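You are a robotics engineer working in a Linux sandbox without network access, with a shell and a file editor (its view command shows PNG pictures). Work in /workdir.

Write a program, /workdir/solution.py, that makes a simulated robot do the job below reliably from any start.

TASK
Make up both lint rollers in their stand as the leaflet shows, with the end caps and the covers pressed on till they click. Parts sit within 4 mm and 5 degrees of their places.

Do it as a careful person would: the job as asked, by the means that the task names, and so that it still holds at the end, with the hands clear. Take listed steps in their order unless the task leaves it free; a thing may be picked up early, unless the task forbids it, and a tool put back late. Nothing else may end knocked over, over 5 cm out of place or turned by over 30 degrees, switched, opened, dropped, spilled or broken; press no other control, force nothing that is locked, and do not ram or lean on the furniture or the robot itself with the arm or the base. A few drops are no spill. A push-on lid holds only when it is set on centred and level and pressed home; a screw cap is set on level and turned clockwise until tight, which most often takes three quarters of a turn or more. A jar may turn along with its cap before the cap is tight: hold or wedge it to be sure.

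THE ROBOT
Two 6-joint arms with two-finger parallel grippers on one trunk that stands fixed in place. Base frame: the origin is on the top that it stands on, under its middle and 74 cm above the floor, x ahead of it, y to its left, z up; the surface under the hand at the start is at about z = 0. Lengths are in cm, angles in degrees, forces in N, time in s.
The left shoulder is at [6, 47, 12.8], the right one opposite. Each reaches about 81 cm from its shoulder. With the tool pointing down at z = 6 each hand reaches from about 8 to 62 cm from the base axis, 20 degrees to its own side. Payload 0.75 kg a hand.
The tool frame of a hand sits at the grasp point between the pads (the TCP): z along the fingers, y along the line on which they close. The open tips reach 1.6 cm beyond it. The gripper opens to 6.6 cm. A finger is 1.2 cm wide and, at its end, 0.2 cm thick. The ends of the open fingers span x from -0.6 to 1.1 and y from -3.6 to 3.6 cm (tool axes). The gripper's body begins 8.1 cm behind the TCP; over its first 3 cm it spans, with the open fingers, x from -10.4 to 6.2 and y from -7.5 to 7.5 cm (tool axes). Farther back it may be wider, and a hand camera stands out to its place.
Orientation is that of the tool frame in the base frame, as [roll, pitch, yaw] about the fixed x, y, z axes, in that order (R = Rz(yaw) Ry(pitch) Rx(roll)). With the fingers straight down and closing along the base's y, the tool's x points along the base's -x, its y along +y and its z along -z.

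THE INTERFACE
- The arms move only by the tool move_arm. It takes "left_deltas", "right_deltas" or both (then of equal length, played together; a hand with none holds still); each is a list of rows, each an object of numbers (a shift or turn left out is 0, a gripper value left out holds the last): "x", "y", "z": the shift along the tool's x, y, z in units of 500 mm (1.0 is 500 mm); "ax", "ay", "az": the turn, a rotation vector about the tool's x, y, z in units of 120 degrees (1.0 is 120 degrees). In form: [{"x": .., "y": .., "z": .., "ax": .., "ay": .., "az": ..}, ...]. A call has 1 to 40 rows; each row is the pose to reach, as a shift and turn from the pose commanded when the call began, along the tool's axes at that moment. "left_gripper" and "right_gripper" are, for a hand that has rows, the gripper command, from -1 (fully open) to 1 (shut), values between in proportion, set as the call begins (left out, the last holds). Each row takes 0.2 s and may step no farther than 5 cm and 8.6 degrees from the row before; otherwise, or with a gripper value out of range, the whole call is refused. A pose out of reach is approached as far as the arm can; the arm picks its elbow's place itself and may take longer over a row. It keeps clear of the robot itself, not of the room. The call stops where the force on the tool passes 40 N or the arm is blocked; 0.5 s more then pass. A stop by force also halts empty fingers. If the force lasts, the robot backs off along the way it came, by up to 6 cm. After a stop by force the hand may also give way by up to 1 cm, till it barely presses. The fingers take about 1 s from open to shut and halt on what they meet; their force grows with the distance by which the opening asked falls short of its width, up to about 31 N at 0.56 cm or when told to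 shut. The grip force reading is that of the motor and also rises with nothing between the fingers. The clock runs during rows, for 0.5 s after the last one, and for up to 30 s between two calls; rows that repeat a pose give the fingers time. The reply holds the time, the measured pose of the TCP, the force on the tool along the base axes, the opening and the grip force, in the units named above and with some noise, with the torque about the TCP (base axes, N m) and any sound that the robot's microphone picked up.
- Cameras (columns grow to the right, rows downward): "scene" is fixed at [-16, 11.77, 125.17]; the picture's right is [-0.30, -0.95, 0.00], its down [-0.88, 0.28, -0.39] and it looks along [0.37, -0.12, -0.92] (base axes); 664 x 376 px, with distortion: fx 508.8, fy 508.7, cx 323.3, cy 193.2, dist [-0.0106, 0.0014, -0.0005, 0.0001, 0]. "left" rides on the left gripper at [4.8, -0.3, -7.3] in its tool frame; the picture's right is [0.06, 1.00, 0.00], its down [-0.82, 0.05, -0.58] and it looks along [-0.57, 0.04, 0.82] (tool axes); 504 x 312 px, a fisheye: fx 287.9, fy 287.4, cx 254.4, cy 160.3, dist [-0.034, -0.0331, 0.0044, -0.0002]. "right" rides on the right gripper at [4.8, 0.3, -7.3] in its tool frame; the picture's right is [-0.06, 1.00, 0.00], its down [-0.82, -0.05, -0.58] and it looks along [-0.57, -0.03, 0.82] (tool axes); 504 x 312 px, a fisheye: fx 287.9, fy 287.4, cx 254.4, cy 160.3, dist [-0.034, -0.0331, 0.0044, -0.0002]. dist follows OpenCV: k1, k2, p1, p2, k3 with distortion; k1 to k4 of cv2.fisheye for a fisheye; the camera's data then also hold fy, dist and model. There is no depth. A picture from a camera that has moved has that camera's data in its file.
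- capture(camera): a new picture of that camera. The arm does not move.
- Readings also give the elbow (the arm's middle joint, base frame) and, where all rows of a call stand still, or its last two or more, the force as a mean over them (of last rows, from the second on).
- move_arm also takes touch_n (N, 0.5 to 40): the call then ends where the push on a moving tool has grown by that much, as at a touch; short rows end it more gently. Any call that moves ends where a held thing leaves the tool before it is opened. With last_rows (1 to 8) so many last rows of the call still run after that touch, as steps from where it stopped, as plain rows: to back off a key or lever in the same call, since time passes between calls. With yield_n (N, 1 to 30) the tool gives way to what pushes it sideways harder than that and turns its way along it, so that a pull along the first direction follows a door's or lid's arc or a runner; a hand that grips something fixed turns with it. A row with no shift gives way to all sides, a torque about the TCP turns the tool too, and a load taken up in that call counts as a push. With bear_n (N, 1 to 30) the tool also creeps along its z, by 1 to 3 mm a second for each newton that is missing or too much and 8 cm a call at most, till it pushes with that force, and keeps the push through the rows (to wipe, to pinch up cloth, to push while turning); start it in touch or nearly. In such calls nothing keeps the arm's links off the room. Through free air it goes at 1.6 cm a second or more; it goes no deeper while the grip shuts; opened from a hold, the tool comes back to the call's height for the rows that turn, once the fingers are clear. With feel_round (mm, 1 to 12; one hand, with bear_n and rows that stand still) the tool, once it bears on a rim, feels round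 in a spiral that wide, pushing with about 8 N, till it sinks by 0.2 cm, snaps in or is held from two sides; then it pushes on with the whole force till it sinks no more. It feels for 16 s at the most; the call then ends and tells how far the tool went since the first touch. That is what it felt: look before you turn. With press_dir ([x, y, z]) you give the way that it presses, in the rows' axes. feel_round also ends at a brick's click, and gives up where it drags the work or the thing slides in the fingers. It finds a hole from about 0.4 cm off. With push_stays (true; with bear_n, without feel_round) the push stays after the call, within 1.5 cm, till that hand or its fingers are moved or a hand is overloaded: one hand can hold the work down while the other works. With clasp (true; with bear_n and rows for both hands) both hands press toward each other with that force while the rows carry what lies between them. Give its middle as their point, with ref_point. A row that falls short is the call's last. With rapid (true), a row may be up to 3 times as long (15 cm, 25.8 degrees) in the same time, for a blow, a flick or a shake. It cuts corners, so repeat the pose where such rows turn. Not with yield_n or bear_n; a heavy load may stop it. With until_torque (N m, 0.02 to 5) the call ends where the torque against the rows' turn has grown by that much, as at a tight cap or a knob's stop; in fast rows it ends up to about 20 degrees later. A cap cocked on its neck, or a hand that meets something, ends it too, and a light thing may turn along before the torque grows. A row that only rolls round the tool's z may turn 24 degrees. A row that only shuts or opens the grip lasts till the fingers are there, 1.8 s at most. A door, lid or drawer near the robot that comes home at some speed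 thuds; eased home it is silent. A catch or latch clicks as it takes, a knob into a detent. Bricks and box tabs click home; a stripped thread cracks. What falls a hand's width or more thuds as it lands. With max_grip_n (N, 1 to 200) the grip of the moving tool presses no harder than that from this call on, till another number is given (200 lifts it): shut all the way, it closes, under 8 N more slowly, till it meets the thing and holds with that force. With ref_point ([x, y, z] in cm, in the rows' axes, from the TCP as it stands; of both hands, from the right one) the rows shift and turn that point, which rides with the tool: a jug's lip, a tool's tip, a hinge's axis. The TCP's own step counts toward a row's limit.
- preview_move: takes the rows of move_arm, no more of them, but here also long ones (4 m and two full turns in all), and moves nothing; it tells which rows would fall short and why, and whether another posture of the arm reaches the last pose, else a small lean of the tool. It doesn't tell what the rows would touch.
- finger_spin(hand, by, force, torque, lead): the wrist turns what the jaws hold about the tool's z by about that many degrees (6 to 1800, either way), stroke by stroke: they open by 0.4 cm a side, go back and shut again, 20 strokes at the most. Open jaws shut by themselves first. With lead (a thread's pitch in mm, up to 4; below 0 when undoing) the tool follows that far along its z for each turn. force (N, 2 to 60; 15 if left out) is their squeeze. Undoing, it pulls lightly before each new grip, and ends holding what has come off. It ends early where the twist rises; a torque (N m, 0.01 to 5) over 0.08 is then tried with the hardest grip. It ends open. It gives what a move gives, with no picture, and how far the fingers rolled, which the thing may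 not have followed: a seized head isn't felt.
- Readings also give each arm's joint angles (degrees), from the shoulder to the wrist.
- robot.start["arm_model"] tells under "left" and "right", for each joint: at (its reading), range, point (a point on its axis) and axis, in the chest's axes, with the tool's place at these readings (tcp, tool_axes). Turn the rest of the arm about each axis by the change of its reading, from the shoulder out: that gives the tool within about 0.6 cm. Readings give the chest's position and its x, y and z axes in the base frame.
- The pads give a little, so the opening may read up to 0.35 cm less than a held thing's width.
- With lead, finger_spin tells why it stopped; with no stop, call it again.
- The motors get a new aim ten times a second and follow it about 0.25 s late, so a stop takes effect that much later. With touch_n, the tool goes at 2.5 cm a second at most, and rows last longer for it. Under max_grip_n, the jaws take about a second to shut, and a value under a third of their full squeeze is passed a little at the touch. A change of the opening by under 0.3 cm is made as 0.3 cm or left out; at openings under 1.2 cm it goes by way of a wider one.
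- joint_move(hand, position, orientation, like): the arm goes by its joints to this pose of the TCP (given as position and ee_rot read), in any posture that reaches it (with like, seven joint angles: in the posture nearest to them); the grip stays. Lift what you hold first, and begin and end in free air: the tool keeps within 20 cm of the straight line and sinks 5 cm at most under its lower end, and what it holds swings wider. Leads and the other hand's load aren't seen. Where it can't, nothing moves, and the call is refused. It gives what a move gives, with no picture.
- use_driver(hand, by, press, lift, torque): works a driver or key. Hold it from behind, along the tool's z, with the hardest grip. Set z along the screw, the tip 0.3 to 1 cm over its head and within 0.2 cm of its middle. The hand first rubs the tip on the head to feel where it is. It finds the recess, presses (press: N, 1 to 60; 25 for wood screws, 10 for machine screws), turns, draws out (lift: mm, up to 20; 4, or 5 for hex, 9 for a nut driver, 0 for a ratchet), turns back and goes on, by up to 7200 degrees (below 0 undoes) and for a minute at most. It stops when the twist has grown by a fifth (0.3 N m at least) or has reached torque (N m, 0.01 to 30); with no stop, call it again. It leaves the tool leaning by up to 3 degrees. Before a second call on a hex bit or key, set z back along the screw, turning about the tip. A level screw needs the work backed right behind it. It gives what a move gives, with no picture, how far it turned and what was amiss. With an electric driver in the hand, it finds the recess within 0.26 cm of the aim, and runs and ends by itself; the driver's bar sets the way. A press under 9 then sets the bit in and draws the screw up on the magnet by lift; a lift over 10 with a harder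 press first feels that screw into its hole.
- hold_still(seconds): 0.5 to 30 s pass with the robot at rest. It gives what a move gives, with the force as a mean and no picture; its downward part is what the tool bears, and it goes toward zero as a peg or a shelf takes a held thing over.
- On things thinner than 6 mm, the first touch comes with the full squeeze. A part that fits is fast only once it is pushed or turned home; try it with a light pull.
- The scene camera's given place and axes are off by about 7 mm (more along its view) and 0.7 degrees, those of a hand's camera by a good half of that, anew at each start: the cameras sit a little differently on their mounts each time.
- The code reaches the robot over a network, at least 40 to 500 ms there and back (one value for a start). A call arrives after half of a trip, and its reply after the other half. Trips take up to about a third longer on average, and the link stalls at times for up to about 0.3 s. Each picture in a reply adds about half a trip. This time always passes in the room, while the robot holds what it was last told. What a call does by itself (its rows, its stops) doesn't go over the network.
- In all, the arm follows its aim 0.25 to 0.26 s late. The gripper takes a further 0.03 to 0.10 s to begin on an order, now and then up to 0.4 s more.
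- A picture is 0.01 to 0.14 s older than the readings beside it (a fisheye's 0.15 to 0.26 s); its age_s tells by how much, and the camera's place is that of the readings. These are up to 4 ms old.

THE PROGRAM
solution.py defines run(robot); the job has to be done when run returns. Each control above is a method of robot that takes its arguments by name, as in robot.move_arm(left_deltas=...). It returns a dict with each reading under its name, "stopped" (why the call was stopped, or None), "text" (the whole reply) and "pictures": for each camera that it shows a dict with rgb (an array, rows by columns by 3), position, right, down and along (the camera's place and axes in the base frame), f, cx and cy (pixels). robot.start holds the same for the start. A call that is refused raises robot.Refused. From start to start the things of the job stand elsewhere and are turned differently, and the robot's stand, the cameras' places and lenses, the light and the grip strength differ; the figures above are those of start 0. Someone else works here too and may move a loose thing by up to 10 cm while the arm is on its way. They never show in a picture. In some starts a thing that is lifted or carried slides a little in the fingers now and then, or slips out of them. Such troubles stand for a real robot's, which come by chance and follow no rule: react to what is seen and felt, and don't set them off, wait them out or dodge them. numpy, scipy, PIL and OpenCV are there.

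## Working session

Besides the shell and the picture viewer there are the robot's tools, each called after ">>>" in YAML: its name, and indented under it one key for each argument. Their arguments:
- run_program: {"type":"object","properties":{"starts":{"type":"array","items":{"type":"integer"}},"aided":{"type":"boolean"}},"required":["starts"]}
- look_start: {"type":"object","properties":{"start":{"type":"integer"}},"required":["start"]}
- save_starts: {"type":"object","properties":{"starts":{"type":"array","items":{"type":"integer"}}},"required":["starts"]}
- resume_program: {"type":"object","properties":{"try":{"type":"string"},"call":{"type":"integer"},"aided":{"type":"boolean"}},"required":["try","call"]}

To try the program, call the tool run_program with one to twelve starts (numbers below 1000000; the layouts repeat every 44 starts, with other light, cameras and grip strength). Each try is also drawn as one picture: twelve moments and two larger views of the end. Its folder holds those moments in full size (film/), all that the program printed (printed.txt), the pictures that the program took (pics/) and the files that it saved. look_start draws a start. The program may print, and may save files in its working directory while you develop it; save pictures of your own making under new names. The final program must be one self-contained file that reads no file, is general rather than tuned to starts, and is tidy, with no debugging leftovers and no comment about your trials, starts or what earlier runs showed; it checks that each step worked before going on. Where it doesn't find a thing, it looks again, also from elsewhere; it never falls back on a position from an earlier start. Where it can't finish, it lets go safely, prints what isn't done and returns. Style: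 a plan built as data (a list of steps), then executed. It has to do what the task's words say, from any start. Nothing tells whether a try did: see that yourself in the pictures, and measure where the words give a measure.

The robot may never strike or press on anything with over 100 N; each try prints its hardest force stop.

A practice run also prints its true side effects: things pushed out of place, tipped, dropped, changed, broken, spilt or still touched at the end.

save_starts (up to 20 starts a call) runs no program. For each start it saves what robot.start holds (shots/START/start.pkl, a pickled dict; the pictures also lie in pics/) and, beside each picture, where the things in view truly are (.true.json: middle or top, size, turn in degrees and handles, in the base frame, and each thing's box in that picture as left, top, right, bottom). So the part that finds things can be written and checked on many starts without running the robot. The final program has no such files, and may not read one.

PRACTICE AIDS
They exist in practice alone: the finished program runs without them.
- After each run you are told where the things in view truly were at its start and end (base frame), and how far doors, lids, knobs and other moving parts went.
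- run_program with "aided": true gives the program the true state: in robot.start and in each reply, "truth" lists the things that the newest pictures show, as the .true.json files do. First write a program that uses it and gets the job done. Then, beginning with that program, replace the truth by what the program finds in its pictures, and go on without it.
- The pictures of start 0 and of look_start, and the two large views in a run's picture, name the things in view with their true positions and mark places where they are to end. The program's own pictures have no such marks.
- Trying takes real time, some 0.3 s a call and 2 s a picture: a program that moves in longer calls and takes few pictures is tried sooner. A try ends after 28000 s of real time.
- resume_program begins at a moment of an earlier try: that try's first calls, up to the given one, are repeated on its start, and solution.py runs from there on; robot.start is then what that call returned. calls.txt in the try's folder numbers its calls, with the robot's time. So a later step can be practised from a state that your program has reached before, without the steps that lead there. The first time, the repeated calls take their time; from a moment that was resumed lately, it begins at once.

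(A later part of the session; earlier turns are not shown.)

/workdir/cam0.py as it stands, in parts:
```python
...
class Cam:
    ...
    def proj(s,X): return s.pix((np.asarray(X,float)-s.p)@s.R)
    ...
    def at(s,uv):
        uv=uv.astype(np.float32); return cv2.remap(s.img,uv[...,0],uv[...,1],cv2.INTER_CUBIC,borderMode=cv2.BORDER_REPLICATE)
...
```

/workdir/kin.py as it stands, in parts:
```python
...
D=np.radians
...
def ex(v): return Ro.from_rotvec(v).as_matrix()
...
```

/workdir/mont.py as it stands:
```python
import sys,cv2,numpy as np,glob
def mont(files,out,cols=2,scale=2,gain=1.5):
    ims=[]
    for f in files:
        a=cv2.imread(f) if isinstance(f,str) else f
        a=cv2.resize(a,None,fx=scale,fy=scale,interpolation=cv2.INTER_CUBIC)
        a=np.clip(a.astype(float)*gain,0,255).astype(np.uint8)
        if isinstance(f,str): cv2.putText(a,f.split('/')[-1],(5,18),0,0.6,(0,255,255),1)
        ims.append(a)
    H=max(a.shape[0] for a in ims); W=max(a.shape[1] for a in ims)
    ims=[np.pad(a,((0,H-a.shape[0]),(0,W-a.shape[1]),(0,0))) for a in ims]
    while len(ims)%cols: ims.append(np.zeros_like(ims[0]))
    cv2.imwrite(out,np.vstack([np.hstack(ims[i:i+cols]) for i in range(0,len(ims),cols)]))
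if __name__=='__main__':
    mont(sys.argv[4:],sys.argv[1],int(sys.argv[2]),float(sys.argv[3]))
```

View /workdir/my/a.png

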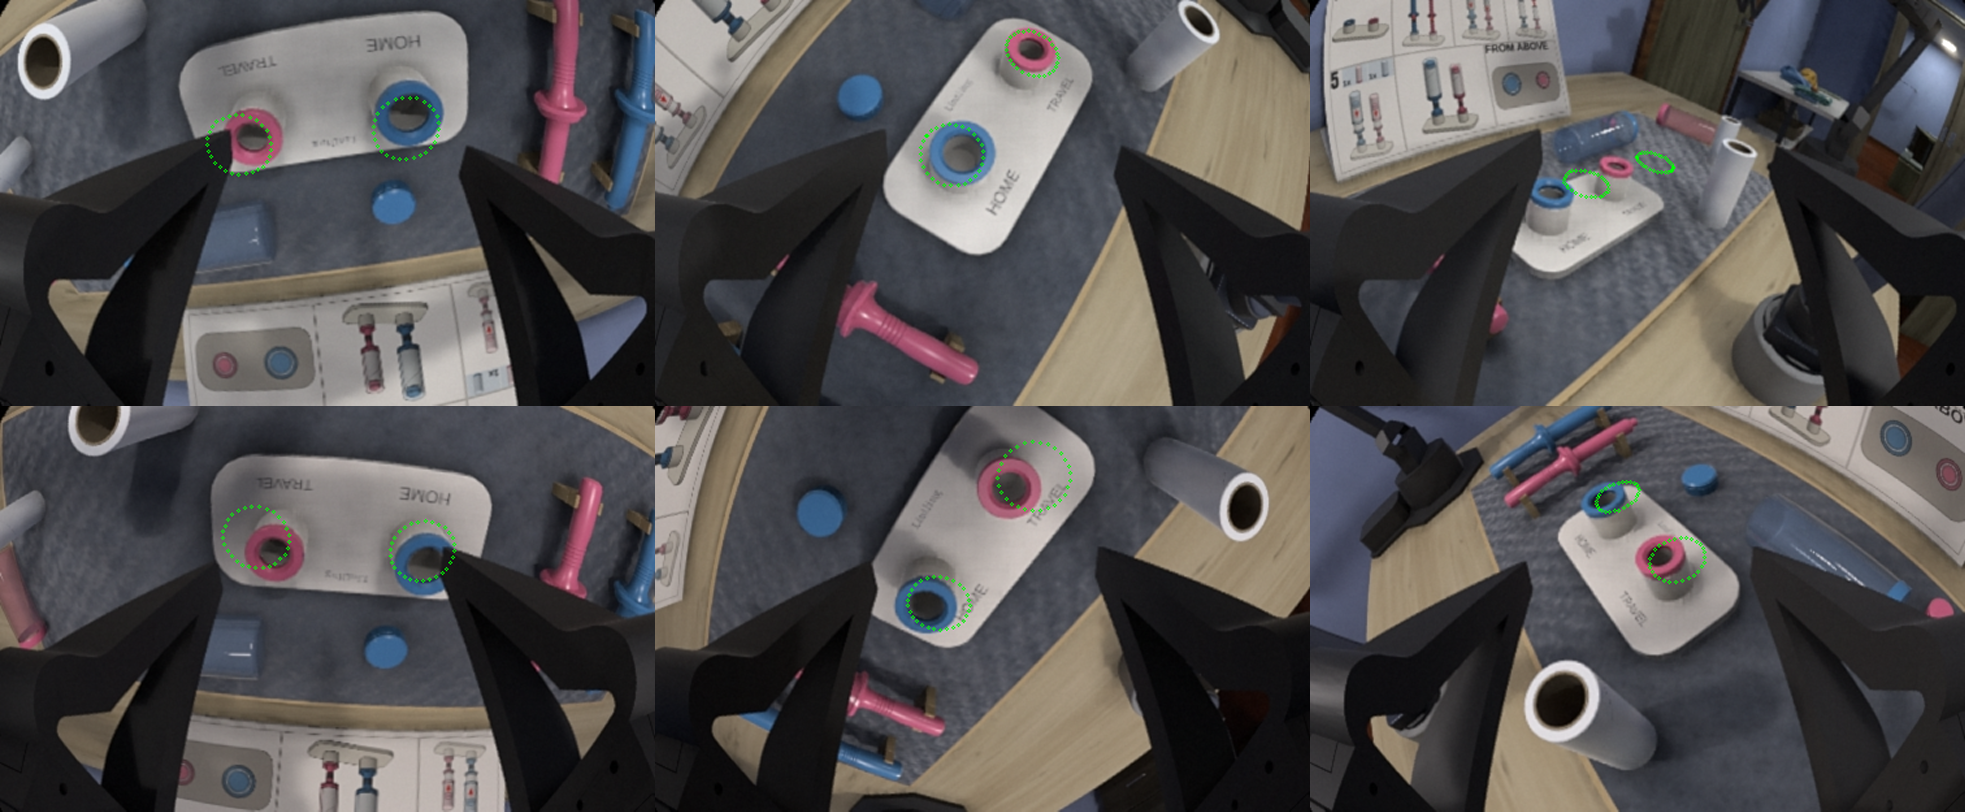

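```bash
cd /workdir; python3 -c "
from cam0 import *
import pickle
from mont import mont
log=pickle.load(open('runs/005_start2/log.pkl','rb'))
ims=[log[i]['pic']['rgb'][a:a+130,b:b+200,::-1].copy() for i,a,b in ((15,20,140),(13,100,120),(40,40,160),(30,30,140))]
mont(ims,'my/a.png',2,5,1.2)
"
```

```text
(no output)
```

View /workdir/my/a.png

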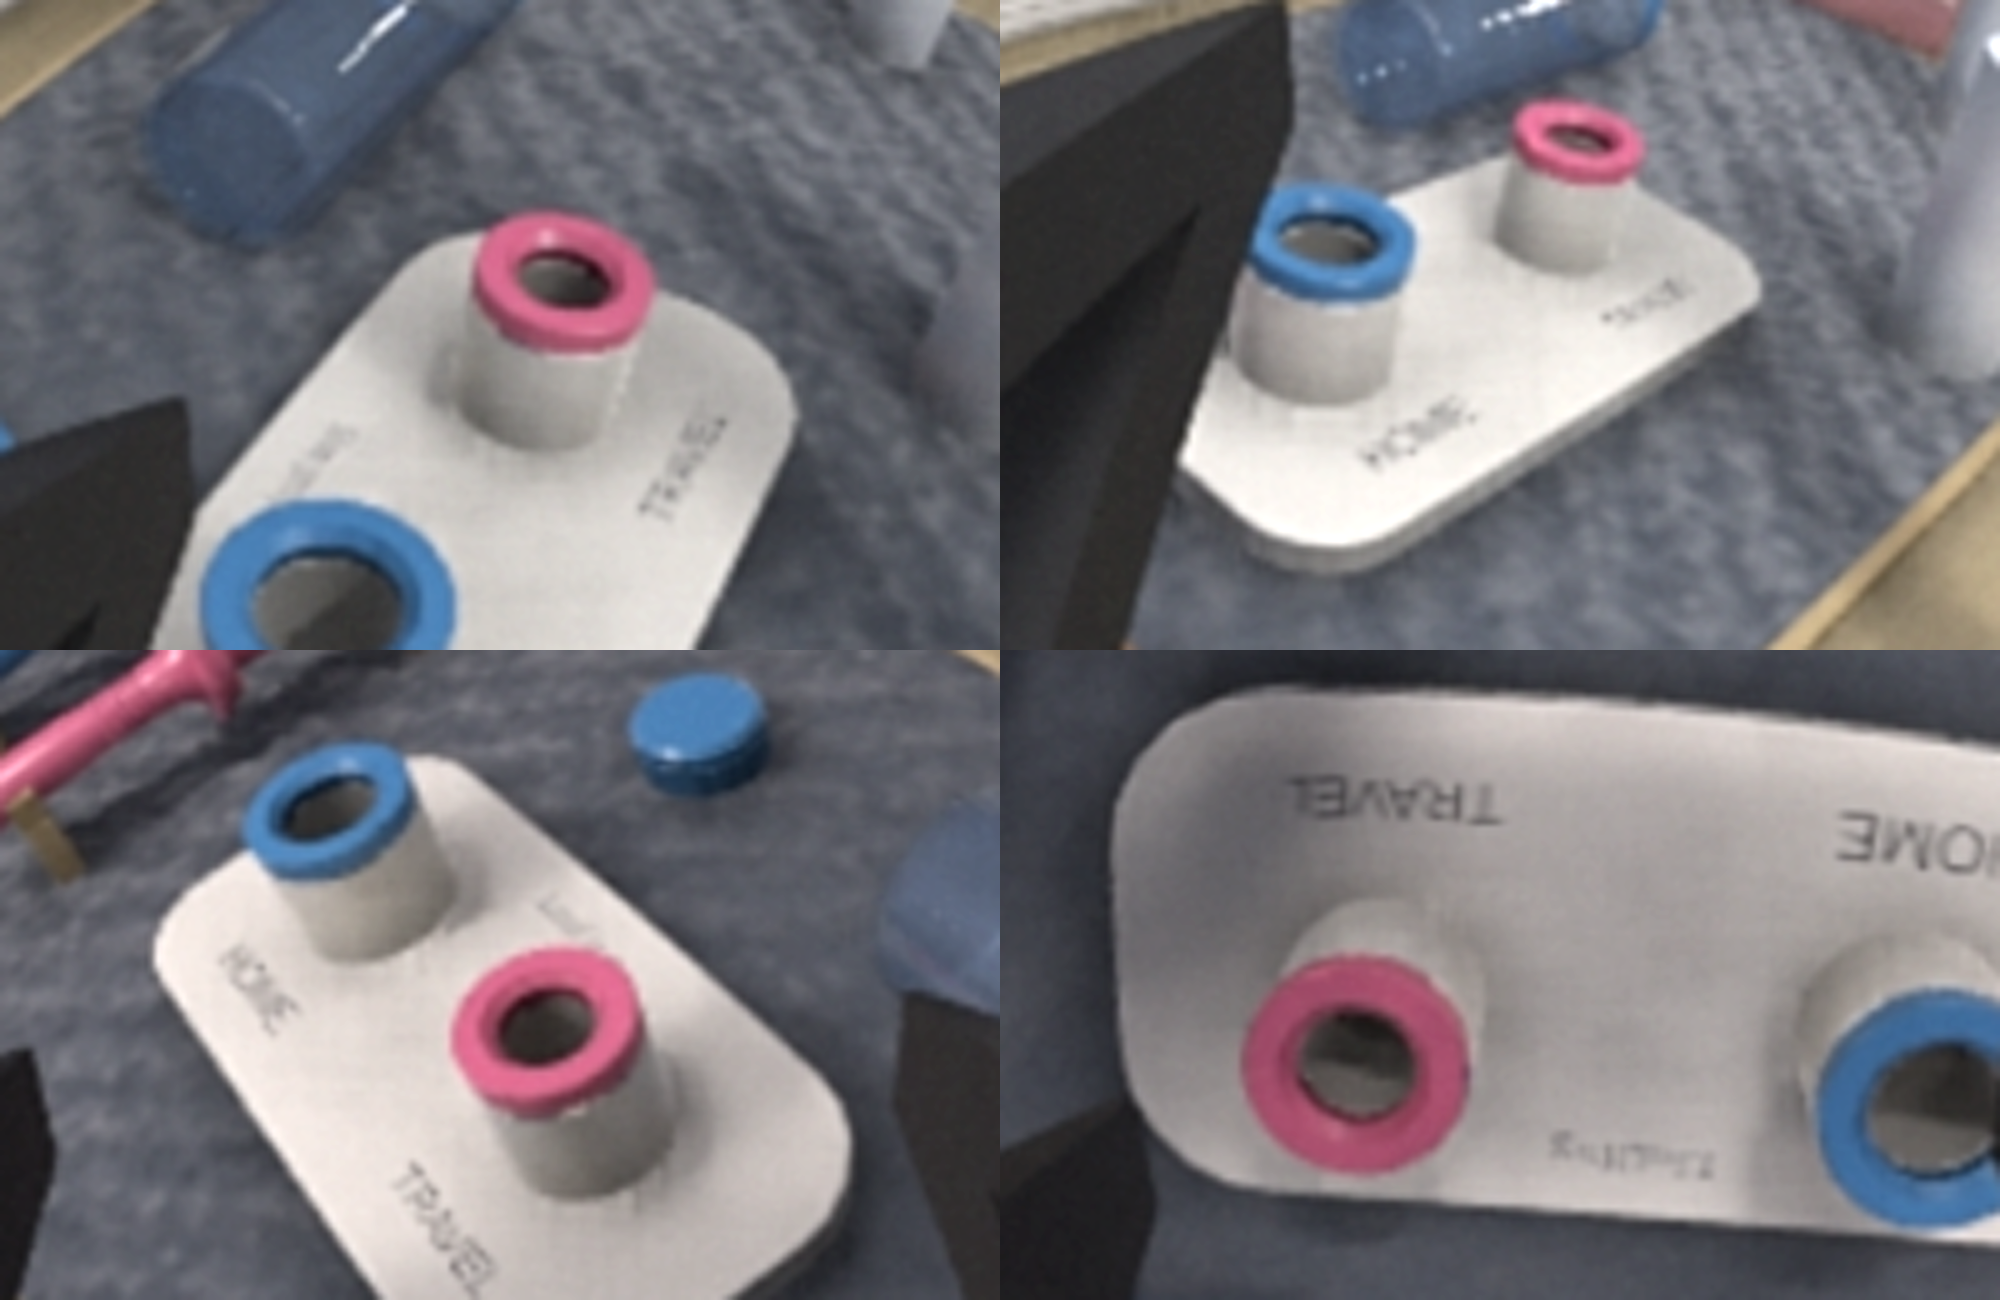

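```bash
cd /workdir; cat > off1.py <<'E'
from cam0 import *
import pickle,sys
from mont import mont
from scipy.optimize import least_squares
from scipy.sparse import lil_matrix
np.set_printoptions(precision=3,suppress=True,linewidth=200)
def member(c,kind):
    r,g,b=c[...,0]+8,c[...,1]+8,c[...,2]+8
    if kind=='blue': return np.clip(((b-r)/(b+r)-.17)/.2,0,1)
    if kind=='pink': return np.clip(((r-g)/(r+g)-.1)/.17,0,1)*np.clip(((b-g)/(b+g)+.02)/.07,0,1)
    if kind=='wood': return np.clip(((r-b)/(r+b)+.0)/.14,0,1)*np.clip((.16-(r-g)/(r+g))/.05,0,1)
    if kind=='white': return np.log(r+g+b)*1.2*1
def find(cam,uv,n,L,kind):
    s=np.arange(-L-4,L+4.01,.5); t=np.c_[-n[:,1],n[:,0]]
    G=uv[:,None]+s[None,:,None]*n[:,None]
    P=sum(cam.at(G+k*t[:,None]) for k in (-1,0,1))/3
    m=member(np.clip(P,0,255),kind); sc=m[:,5:-11]-m[:,11:-5]; so=s[8:-8]
    j=np.argmax(sc*(1-.3*(so/L)**2),1); I=np.arange(len(uv)); best=sc[I,j]; j=j+8
    dc=P[I,j-4]-P[I,j+4]; dc/=np.linalg.norm(dc,axis=1,keepdims=True)+1e-9
    q=(P*dc[:,None]).sum(-1); g=np.zeros_like(q); g[:,1:-1]=q[:,:-2]-q[:,2:]
    W=j[:,None]+np.arange(-3,4); k=W[I,np.argmax(g[I[:,None],W],1)]
    W=k[:,None]+np.arange(-3,4); w=g[I[:,None],W]; w=np.maximum(w-.4*w.max(1,keepdims=True),0)+1e-9
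    return (w*s[W]).sum(1)/w.sum(1),best>.35
names=['matx','maty','sx','sy','sz','rc','Rb','Rp','zt','zb','yb','yp','rb','rp','zh','ox']
g0=np.array([15.5,35.5,5,10,1.8,2.5,2.1,1.8,5.65,5.2,5,-5,1.2,.9,5.3,0])
def curves(g,S,eye):
    G=dict(zip(names,g)); out=[]
    B=S+[3,0,0]
    for ax,sg in ((0,1),(0,-1),(1,1),(1,-1)):
        hw=(G['matx'],G['maty']); t=np.linspace(-.98,.98,70 if ax==0 else 30)
        X=np.zeros((len(t),3)); X[:,ax]=sg*hw[ax]; X[:,1-ax]=t*hw[1-ax]; X+=B; X[:,2]=.8
        N=np.zeros_like(X); N[:,ax]=-sg; out.append(('wood',X,N))
    P=[];N=[]
    for k,(a,b) in enumerate(((1,1),(-1,1),(-1,-1),(1,-1))):
        an=(k+np.linspace(0.1,.9,5))*np.pi/2; n=np.c_[np.cos(an),np.sin(an)]
        P.append(n*G['rc']+[a*(G['sx']-G['rc']),b*(G['sy']-G['rc'])]); N.append(n)
    for sg in (1,-1):
        t=np.linspace(-7,7,20); P.append(np.c_[t*0+sg*G['sx'],t]); N.append(np.c_[t*0+sg,t*0])
        t=np.linspace(-2,2,7); P.append(np.c_[t,t*0+sg*G['sy']]); N.append(np.c_[t*0,t*0+sg])
    P=np.vstack(P);N=np.vstack(N); out.append(('white',np.c_[P+S[:2],P[:,0]*0+G['sz']],np.c_[N,N[:,0]*0]))
    an=np.arange(32)*np.pi/16; U=np.c_[np.cos(an),np.sin(an),an*0]
    for kind,R,y,r in (('blue',G['Rb'],G['yb'],G['rb']),('pink',G['Rp'],G['yp'],G['rp'])):
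        c=np.array([S[0]+G['ox'],S[1]+y,0]); v=eye-c; near=(U@v>R)
        out.append((kind,c+U*R+np.where(near,G['zb'],G['zt'])[:,None]*[0,0,1],U))
        far=U@v<-.3*np.hypot(v[0],v[1])
        out.append((kind,(c+U*r+[0,0,G['zh']])[far],-U[far]))
    return out
def allpts(g,S,eye): return np.vstack([c[1] for c in curves(g,S,eye)])
def measure(c,g,S,L):
    M=[];o=0; c.eye=c.p.copy()
    for kind,X,N in curves(g,S,c.eye):
        if len(X)==0: continue
        uv=c.proj(X); T=np.cross(N,[0,0,1]); t=c.proj(X+.05*T)-uv; n=np.c_[-t[:,1],t[:,0]]; n/=np.linalg.norm(n,axis=1,keepdims=True)
        n*=np.sign((n*(c.proj(X+.05*N)-uv)).sum(1))[:,None]
        H,W=c.img.shape[:2]; ok=(uv[:,0]>4)&(uv[:,0]<W-5)&(uv[:,1]>4)&(uv[:,1]<H-5)&(((X-c.p)@c.R[:,2])>1)
        d,good=find(c,uv,n,L,kind); m=uv+d[:,None]*n
        ok&=good&(c.mask[np.clip(m[:,1],0,H-1).astype(int),np.clip(m[:,0],0,W-1).astype(int)]==0)
        M.append(np.c_[o+np.nonzero(ok)[0],m[ok],n[ok]]); o+=len(X)
    c.M=np.vstack(M)
def setp(c,x): c.x=x; c.R=ex(x[:3])@c.R0; c.p=c.p0+x[3:]
def res(c,X): return ((c.proj(X[c.M[:,0].astype(int)])-c.M[:,1:3])*c.M[:,3:5]).sum(1)
def fit1(c,g,S,Ls=(14,10,6,4,3)):
    for L in Ls:
        measure(c,g,S,L); X=allpts(g,S,c.eye)
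        def f(x): setp(c,x); return np.r_[res(c,X),x[:3]/.1,x[3:]/(1 if L>5 else 3)]
        setp(c,least_squares(f,c.x,loss='cauchy',f_scale=max(L/5,.5)).x)
def coarse(c,S):
    best=None; sc=[]
    maps={k:cv2.GaussianBlur(member(c.img,k).astype(np.float32),(0,0),2) for k in ('blue','pink')}
    lum=np.log(c.img.sum(2)+24); maps['white']=cv2.GaussianBlur(np.clip(lum-np.median(lum[c.mask==0]),0,.6)*(1-member(c.img,'wood'))*(1-maps['blue'])*(1-maps['pink']),(0,0),2)
    an=np.arange(16)*np.pi/8; U=np.c_[np.cos(an),np.sin(an),an*0]
    A=[('blue',S*[1,1,0]+[0,5,5.6]+1.7*U),('pink',S*[1,1,0]+[0,-5,5.6]+1.4*U),('white',S*[1,1,0]+[0,0,1.8]+U*[4.3,9,0])]
    for a in np.arange(-9,9.1,.75):
        for b in np.arange(-9,9.1,.75):
            x=np.r_[c.R0[:,0]*D(a)+c.R0[:,1]*D(b),0,0,0]; setp(c,x); v=0
            for k,X in A:
                u=c.proj(X).astype(np.float32); v+=cv2.remap(maps[k],u[None,:,0],u[None,:,1],cv2.INTER_LINEAR).mean()
            if best is None or v>best[0]: best=(v,x)
    setp(c,best[1])
def load(path,g):
    log=pickle.load(open(path,'rb')); S=np.array([t['centre'] for t in log[-1]['truth'] if t['name']=='lint roller stand'][0]); cams=[]
    for h in ('left','right'):
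        L=[e for e in log if e['h']==h]; mx=np.percentile([e['pic']['rgb'].max(2) for e in L],80,axis=0)
        m=(mx<62).astype(np.uint8); m[:90]=0; mask=cv2.dilate(cv2.morphologyEx(m,cv2.MORPH_OPEN,np.ones((3,3))),np.ones((11,11)))
        for e in L:
            c=Cam(e['pic']); c.mask=mask; c.e=e; coarse(c,S); fit1(c,g,S); cams.append(c)
    return S,cams
def draw(cams,g,S):
    ims=[]
    for c in cams:
        im=np.clip(c.img,0,255).astype(np.uint8)[...,::-1].copy(); im[c.mask>0,2]+=30; im=cv2.resize(im,None,fx=2,fy=2)
        r=res(c,allpts(g,S,c.eye))
        for m,e in zip(c.M,r): cv2.circle(im,(int(m[1]*2+1),int(m[2]*2+1)),2,(0,255,0) if abs(e)<.7 else (0,0,255),-1)
        ims.append(im)
    return ims
if __name__=='__main__':
    g=g0.copy(); S,cams=load('runs/005_start2/log.pkl',g)
    free=[i for i,n in enumerate(names) if n not in ('sy',)]
    for it in range(5):
        H=np.eye(len(g))*1; b=np.zeros(len(g)); H[3,3]=1e9
        for c in cams:
            X=allpts(g,S,c.eye); r=res(c,X); w=1/(1+(r/.5)**2); x=c.x.copy()
            Jg=np.array([(res(c,allpts(g+1e-4*np.eye(len(g))[k],S,c.eye))-r)/1e-4 if len(allpts(g+1e-4*np.eye(len(g))[k],S,c.eye))==len(X) else r*0 for k in range(len(g))]).T
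            Jx=[]
            for k in range(6): setp(c,x+1e-5*np.eye(6)[k]); Jx.append((res(c,X)-r)/1e-5)
            setp(c,x); Jx=np.array(Jx).T; A=Jx.T@(w[:,None]*Jx)+np.eye(6)*.1; B=Jg.T@(w[:,None]*Jx)@np.linalg.inv(A)
            H+=Jg.T@(w[:,None]*Jg)-B@Jx.T@(w[:,None]*Jg); b+=Jg.T@(w*r)-B@Jx.T@(w*r)
        g=g-np.linalg.solve(H,b)
        for c in cams: fit1(c,g,S,(6,3,3))
        print({n:round(float(v),3) for n,v in zip(names,g)},np.median([np.median(abs(res(c,allpts(g,S,c.eye)))) for c in cams]))
    np.save('g.npy',g)
    for i,c in enumerate(cams): print(i,c.e['h'],c.e['tag'],np.degrees(c.x[:3]),c.x[3:],len(c.M),'%.2f'%np.median(abs(res(c,allpts(g,S,c.eye)))))
    mont(draw([cams[i] for i in (1,7,13,30,36,41)],g,S),'my/a.png',2,1,1.2)
E
time python3 off1.py
```

```text
{'matx': 15.387, 'maty': 35.343, 'sx': 5.014, 'sy': 10.0, 'sz': 1.828, 'rc': 2.742, 'Rb': 2.074, 'Rp': 1.814, 'zt': 5.62, 'zb': 5.144, 'yb': 4.899, 'yp': -4.912, 'rb': 1.227, 'rp': 0.962, 'zh': 5.256, 'ox': 0.397} 0.37042456615711106
{'matx': 15.373, 'maty': 35.338, 'sx': 5.008, 'sy': 10.0, 'sz': 1.879, 'rc': 2.77, 'Rb': 2.064, 'Rp': 1.819, 'zt': 5.651, 'zb': 5.129, 'yb': 4.852, 'yp': -4.879, 'rb': 1.237, 'rp': 0.994, 'zh': 5.302, 'ox': 0.546} 0.2173355513050812
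{'matx': 15.373, 'maty': 35.321, 'sx': 5.007, 'sy': 10.0, 'sz': 1.894, 'rc': 2.784, 'Rb': 2.065, 'Rp': 1.826, 'zt': 5.655, 'zb': 5.084, 'yb': 4.816, 'yp': -4.858, 'rb': 1.241, 'rp': 1.001, 'zh': 5.358, 'ox': 0.597} 0.14128300155785614
{'matx': 15.371, 'maty': 35.316, 'sx': 5.007, 'sy': 10.0, 'sz': 1.899, 'rc': 2.802, 'Rb': 2.07, 'Rp': 1.831, 'zt': 5.649, 'zb': 5.045, 'yb': 4.796, 'yp': -4.843, 'rb': 1.247, 'rp': 1.002, 'zh': 5.385, 'ox': 0.612} 0.11621870118367551
{'matx': 15.369, 'maty': 35.316, 'sx': 5.006, 'sy': 10.0, 'sz': 1.9, 'rc': 2.819, 'Rb': 2.072, 'Rp': 1.833, 'zt': 5.645, 'zb': 5.028, 'yb': 4.789, 'yp': -4.838, 'rb': 1.25, 'rp': 1.001, 'zh': 5.392, 'ox': 0.616} 0.1097569108668568
0 left look [ 2.006 -3.801 -3.116] [-0.404 -0.426  0.263] 216 0.11
1 left look [ 1.656 -3.968 -3.   ] [-0.378 -0.664 -0.131] 199 0.16
2 left look [ 2.226 -3.626 -2.955] [-0.25  -0.302  0.571] 231 0.11
3 left look [ 1.34  -3.448 -1.191] [-0.391 -0.794 -0.219] 259 0.10
4 left look [ 2.112 -4.485 -3.834] [-0.17  -0.18   0.158] 243 0.15
5 left look [ 1.231 -4.881 -3.253] [-0.179 -0.369  0.017] 256 0.10
6 left look [ 2.634 -4.11  -3.688] [-0.123 -0.01   0.198] 235 0.13
7 left look [ 2.225 -4.979 -2.957] [ 0.018 -0.028  0.085] 256 0.12
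8 left look [ 2.992 -4.266 -3.815] [-0.057  0.004  0.323] 238 0.11
9 left look [ 3.242 -4.328 -4.273] [-0.249 -0.16   0.118] 224 0.12
10 left look [ 2.261 -4.872 -4.135] [-0.453 -0.361  0.197] 209 0.10
11 left look [ 2.483 -4.891 -4.461] [-0.856 -0.499  0.038] 238 0.09
12 left look [ 2.624 -4.39  -4.536] [-1.002 -0.587 -0.176] 256 0.22
13 left look [ 0.04  -3.155 -5.02 ] [-0.912 -0.426  0.46 ] 212 0.18
14 left look [ 2.63  -2.486 -4.83 ] [-0.926 -0.778 -0.572] 237 0.15
15 left look [ 2.275 -4.77  -4.72 ] [-0.993 -0.531  0.056] 222 0.09
16 left look [ 2.991 -4.561 -4.233] [-0.278 -0.183  0.16 ] 207 0.13
17 left look [ 1.197 -5.232 -4.457] [-0.533 -0.268  0.106] 233 0.15
18 left look [ 1.733 -5.2   -4.573] [-1.023 -0.365  0.115] 224 0.12
19 left look [ 1.428 -5.057 -3.873] [-0.347 -0.414  0.018] 243 0.11
20 left look [ 1.973 -3.86  -3.112] [-0.432 -0.443  0.251] 217 0.11
21 left back0+1 [ 2.194 -3.582 -2.746] [-0.453 -0.476  0.292] 182 0.09
22 left back0-1 [ 2.212 -3.614 -2.69 ] [-0.469 -0.467  0.279] 184 0.09
23 left back3+1 [ 2.217 -3.619 -2.72 ] [-0.461 -0.498  0.296] 185 0.11
24 left back3-1 [ 2.223 -3.647 -2.715] [-0.465 -0.52   0.276] 186 0.09
25 left back5+1 [ 2.197 -3.626 -2.737] [-0.449 -0.506  0.275] 184 0.09
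26 left back5-1 [ 2.201 -3.605 -2.739] [-0.44  -0.484  0.256] 184 0.08
27 left back4+1 [ 2.202 -3.608 -2.725] [-0.468 -0.487  0.28 ] 187 0.10
28 left back4-1 [ 2.19  -3.601 -2.71 ] [-0.454 -0.506  0.282] 184 0.10
29 right look [-0.719  2.237 -0.623] [ 0.253 -1.006  0.817] 238 0.10
30 right look [-0.59   1.623 -0.592] [-0.059 -0.501  0.779] 198 0.16
31 right look [-1.073  2.359 -0.519] [ 0.869 -1.018  0.616] 233 0.10
32 right look [-0.805  1.117 -0.288] [-0.03  -0.197  0.63 ] 250 0.13
33 right look [-0.616  2.169 -0.56 ] [ 0.055 -1.169  0.418] 229 0.11
34 right look [-1.106  1.576 -0.957] [-0.255 -0.864  0.394] 254 0.13
35 right look [-0.368  2.533 -0.151] [ 0.29  -1.226  0.44 ] 238 0.10
36 right look [-0.613  2.076 -0.284] [-0.177 -1.149  0.218] 245 0.13
37 right look [-0.727  2.462 -0.248] [ 0.592 -1.168  0.305] 251 0.10
38 right look [-0.42   2.395 -0.041] [ 0.792 -0.936  0.233] 228 0.14
39 right look [-0.962  1.743 -1.071] [ 0.831 -0.534  0.495] 229 0.11
40 right look [-0.928  1.247 -2.381] [ 1.004 -0.818  0.427] 239 0.11
41 right look [-1.265  1.582 -0.843] [ 0.414 -0.525 -0.064] 233 0.15
42 right look [-0.774  0.364 -2.791] [ 1.274 -1.059  0.413] 247 0.16
43 right look [-1.124  1.445 -1.978] [ 0.985 -0.792  0.356] 229 0.10
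44 right look [-0.739  2.398 -0.209] [ 0.803 -0.976  0.188] 222 0.14
45 right look [-0.639  0.714 -1.53 ] [-0.006 -0.498  0.121] 231 0.13
46 right look [-0.852  1.747 -0.971] [ 0.392 -0.48   0.429] 233 0.14
47 right look [-0.704  1.012 -0.991] [-0.161 -0.466  0.355] 255 0.10
48 right look [-0.699  2.196 -0.625] [ 0.228 -1.008  0.809] 237 0.10
49 right back0+1 [-0.517  2.325 -0.449] [ 0.295 -1.045  0.781] 216 0.11
50 right back0-1 [-0.532  2.313 -0.449] [ 0.28  -1.043  0.786] 215 0.11
51 right back3+1 [-0.505  2.314 -0.463] [ 0.303 -1.077  0.801] 217 0.10
52 right back3-1 [-0.525  2.311 -0.465] [ 0.308 -1.068  0.768] 216 0.11
53 right back5+1 [-0.509  2.313 -0.454] [ 0.307 -1.071  0.771] 216 0.11
54 right back5-1 [-0.534  2.332 -0.458] [ 0.303 -1.066  0.775] 217 0.09
55 right back4+1 [-0.526  2.306 -0.451] [ 0.264 -1.069  0.773] 216 0.10
56 right back4-1 [-0.516  2.324 -0.443] [ 0.302 -1.062  0.769] 216 0.11
real	0m17.416s
user	0m17.116s
sys	0m0.256s
```

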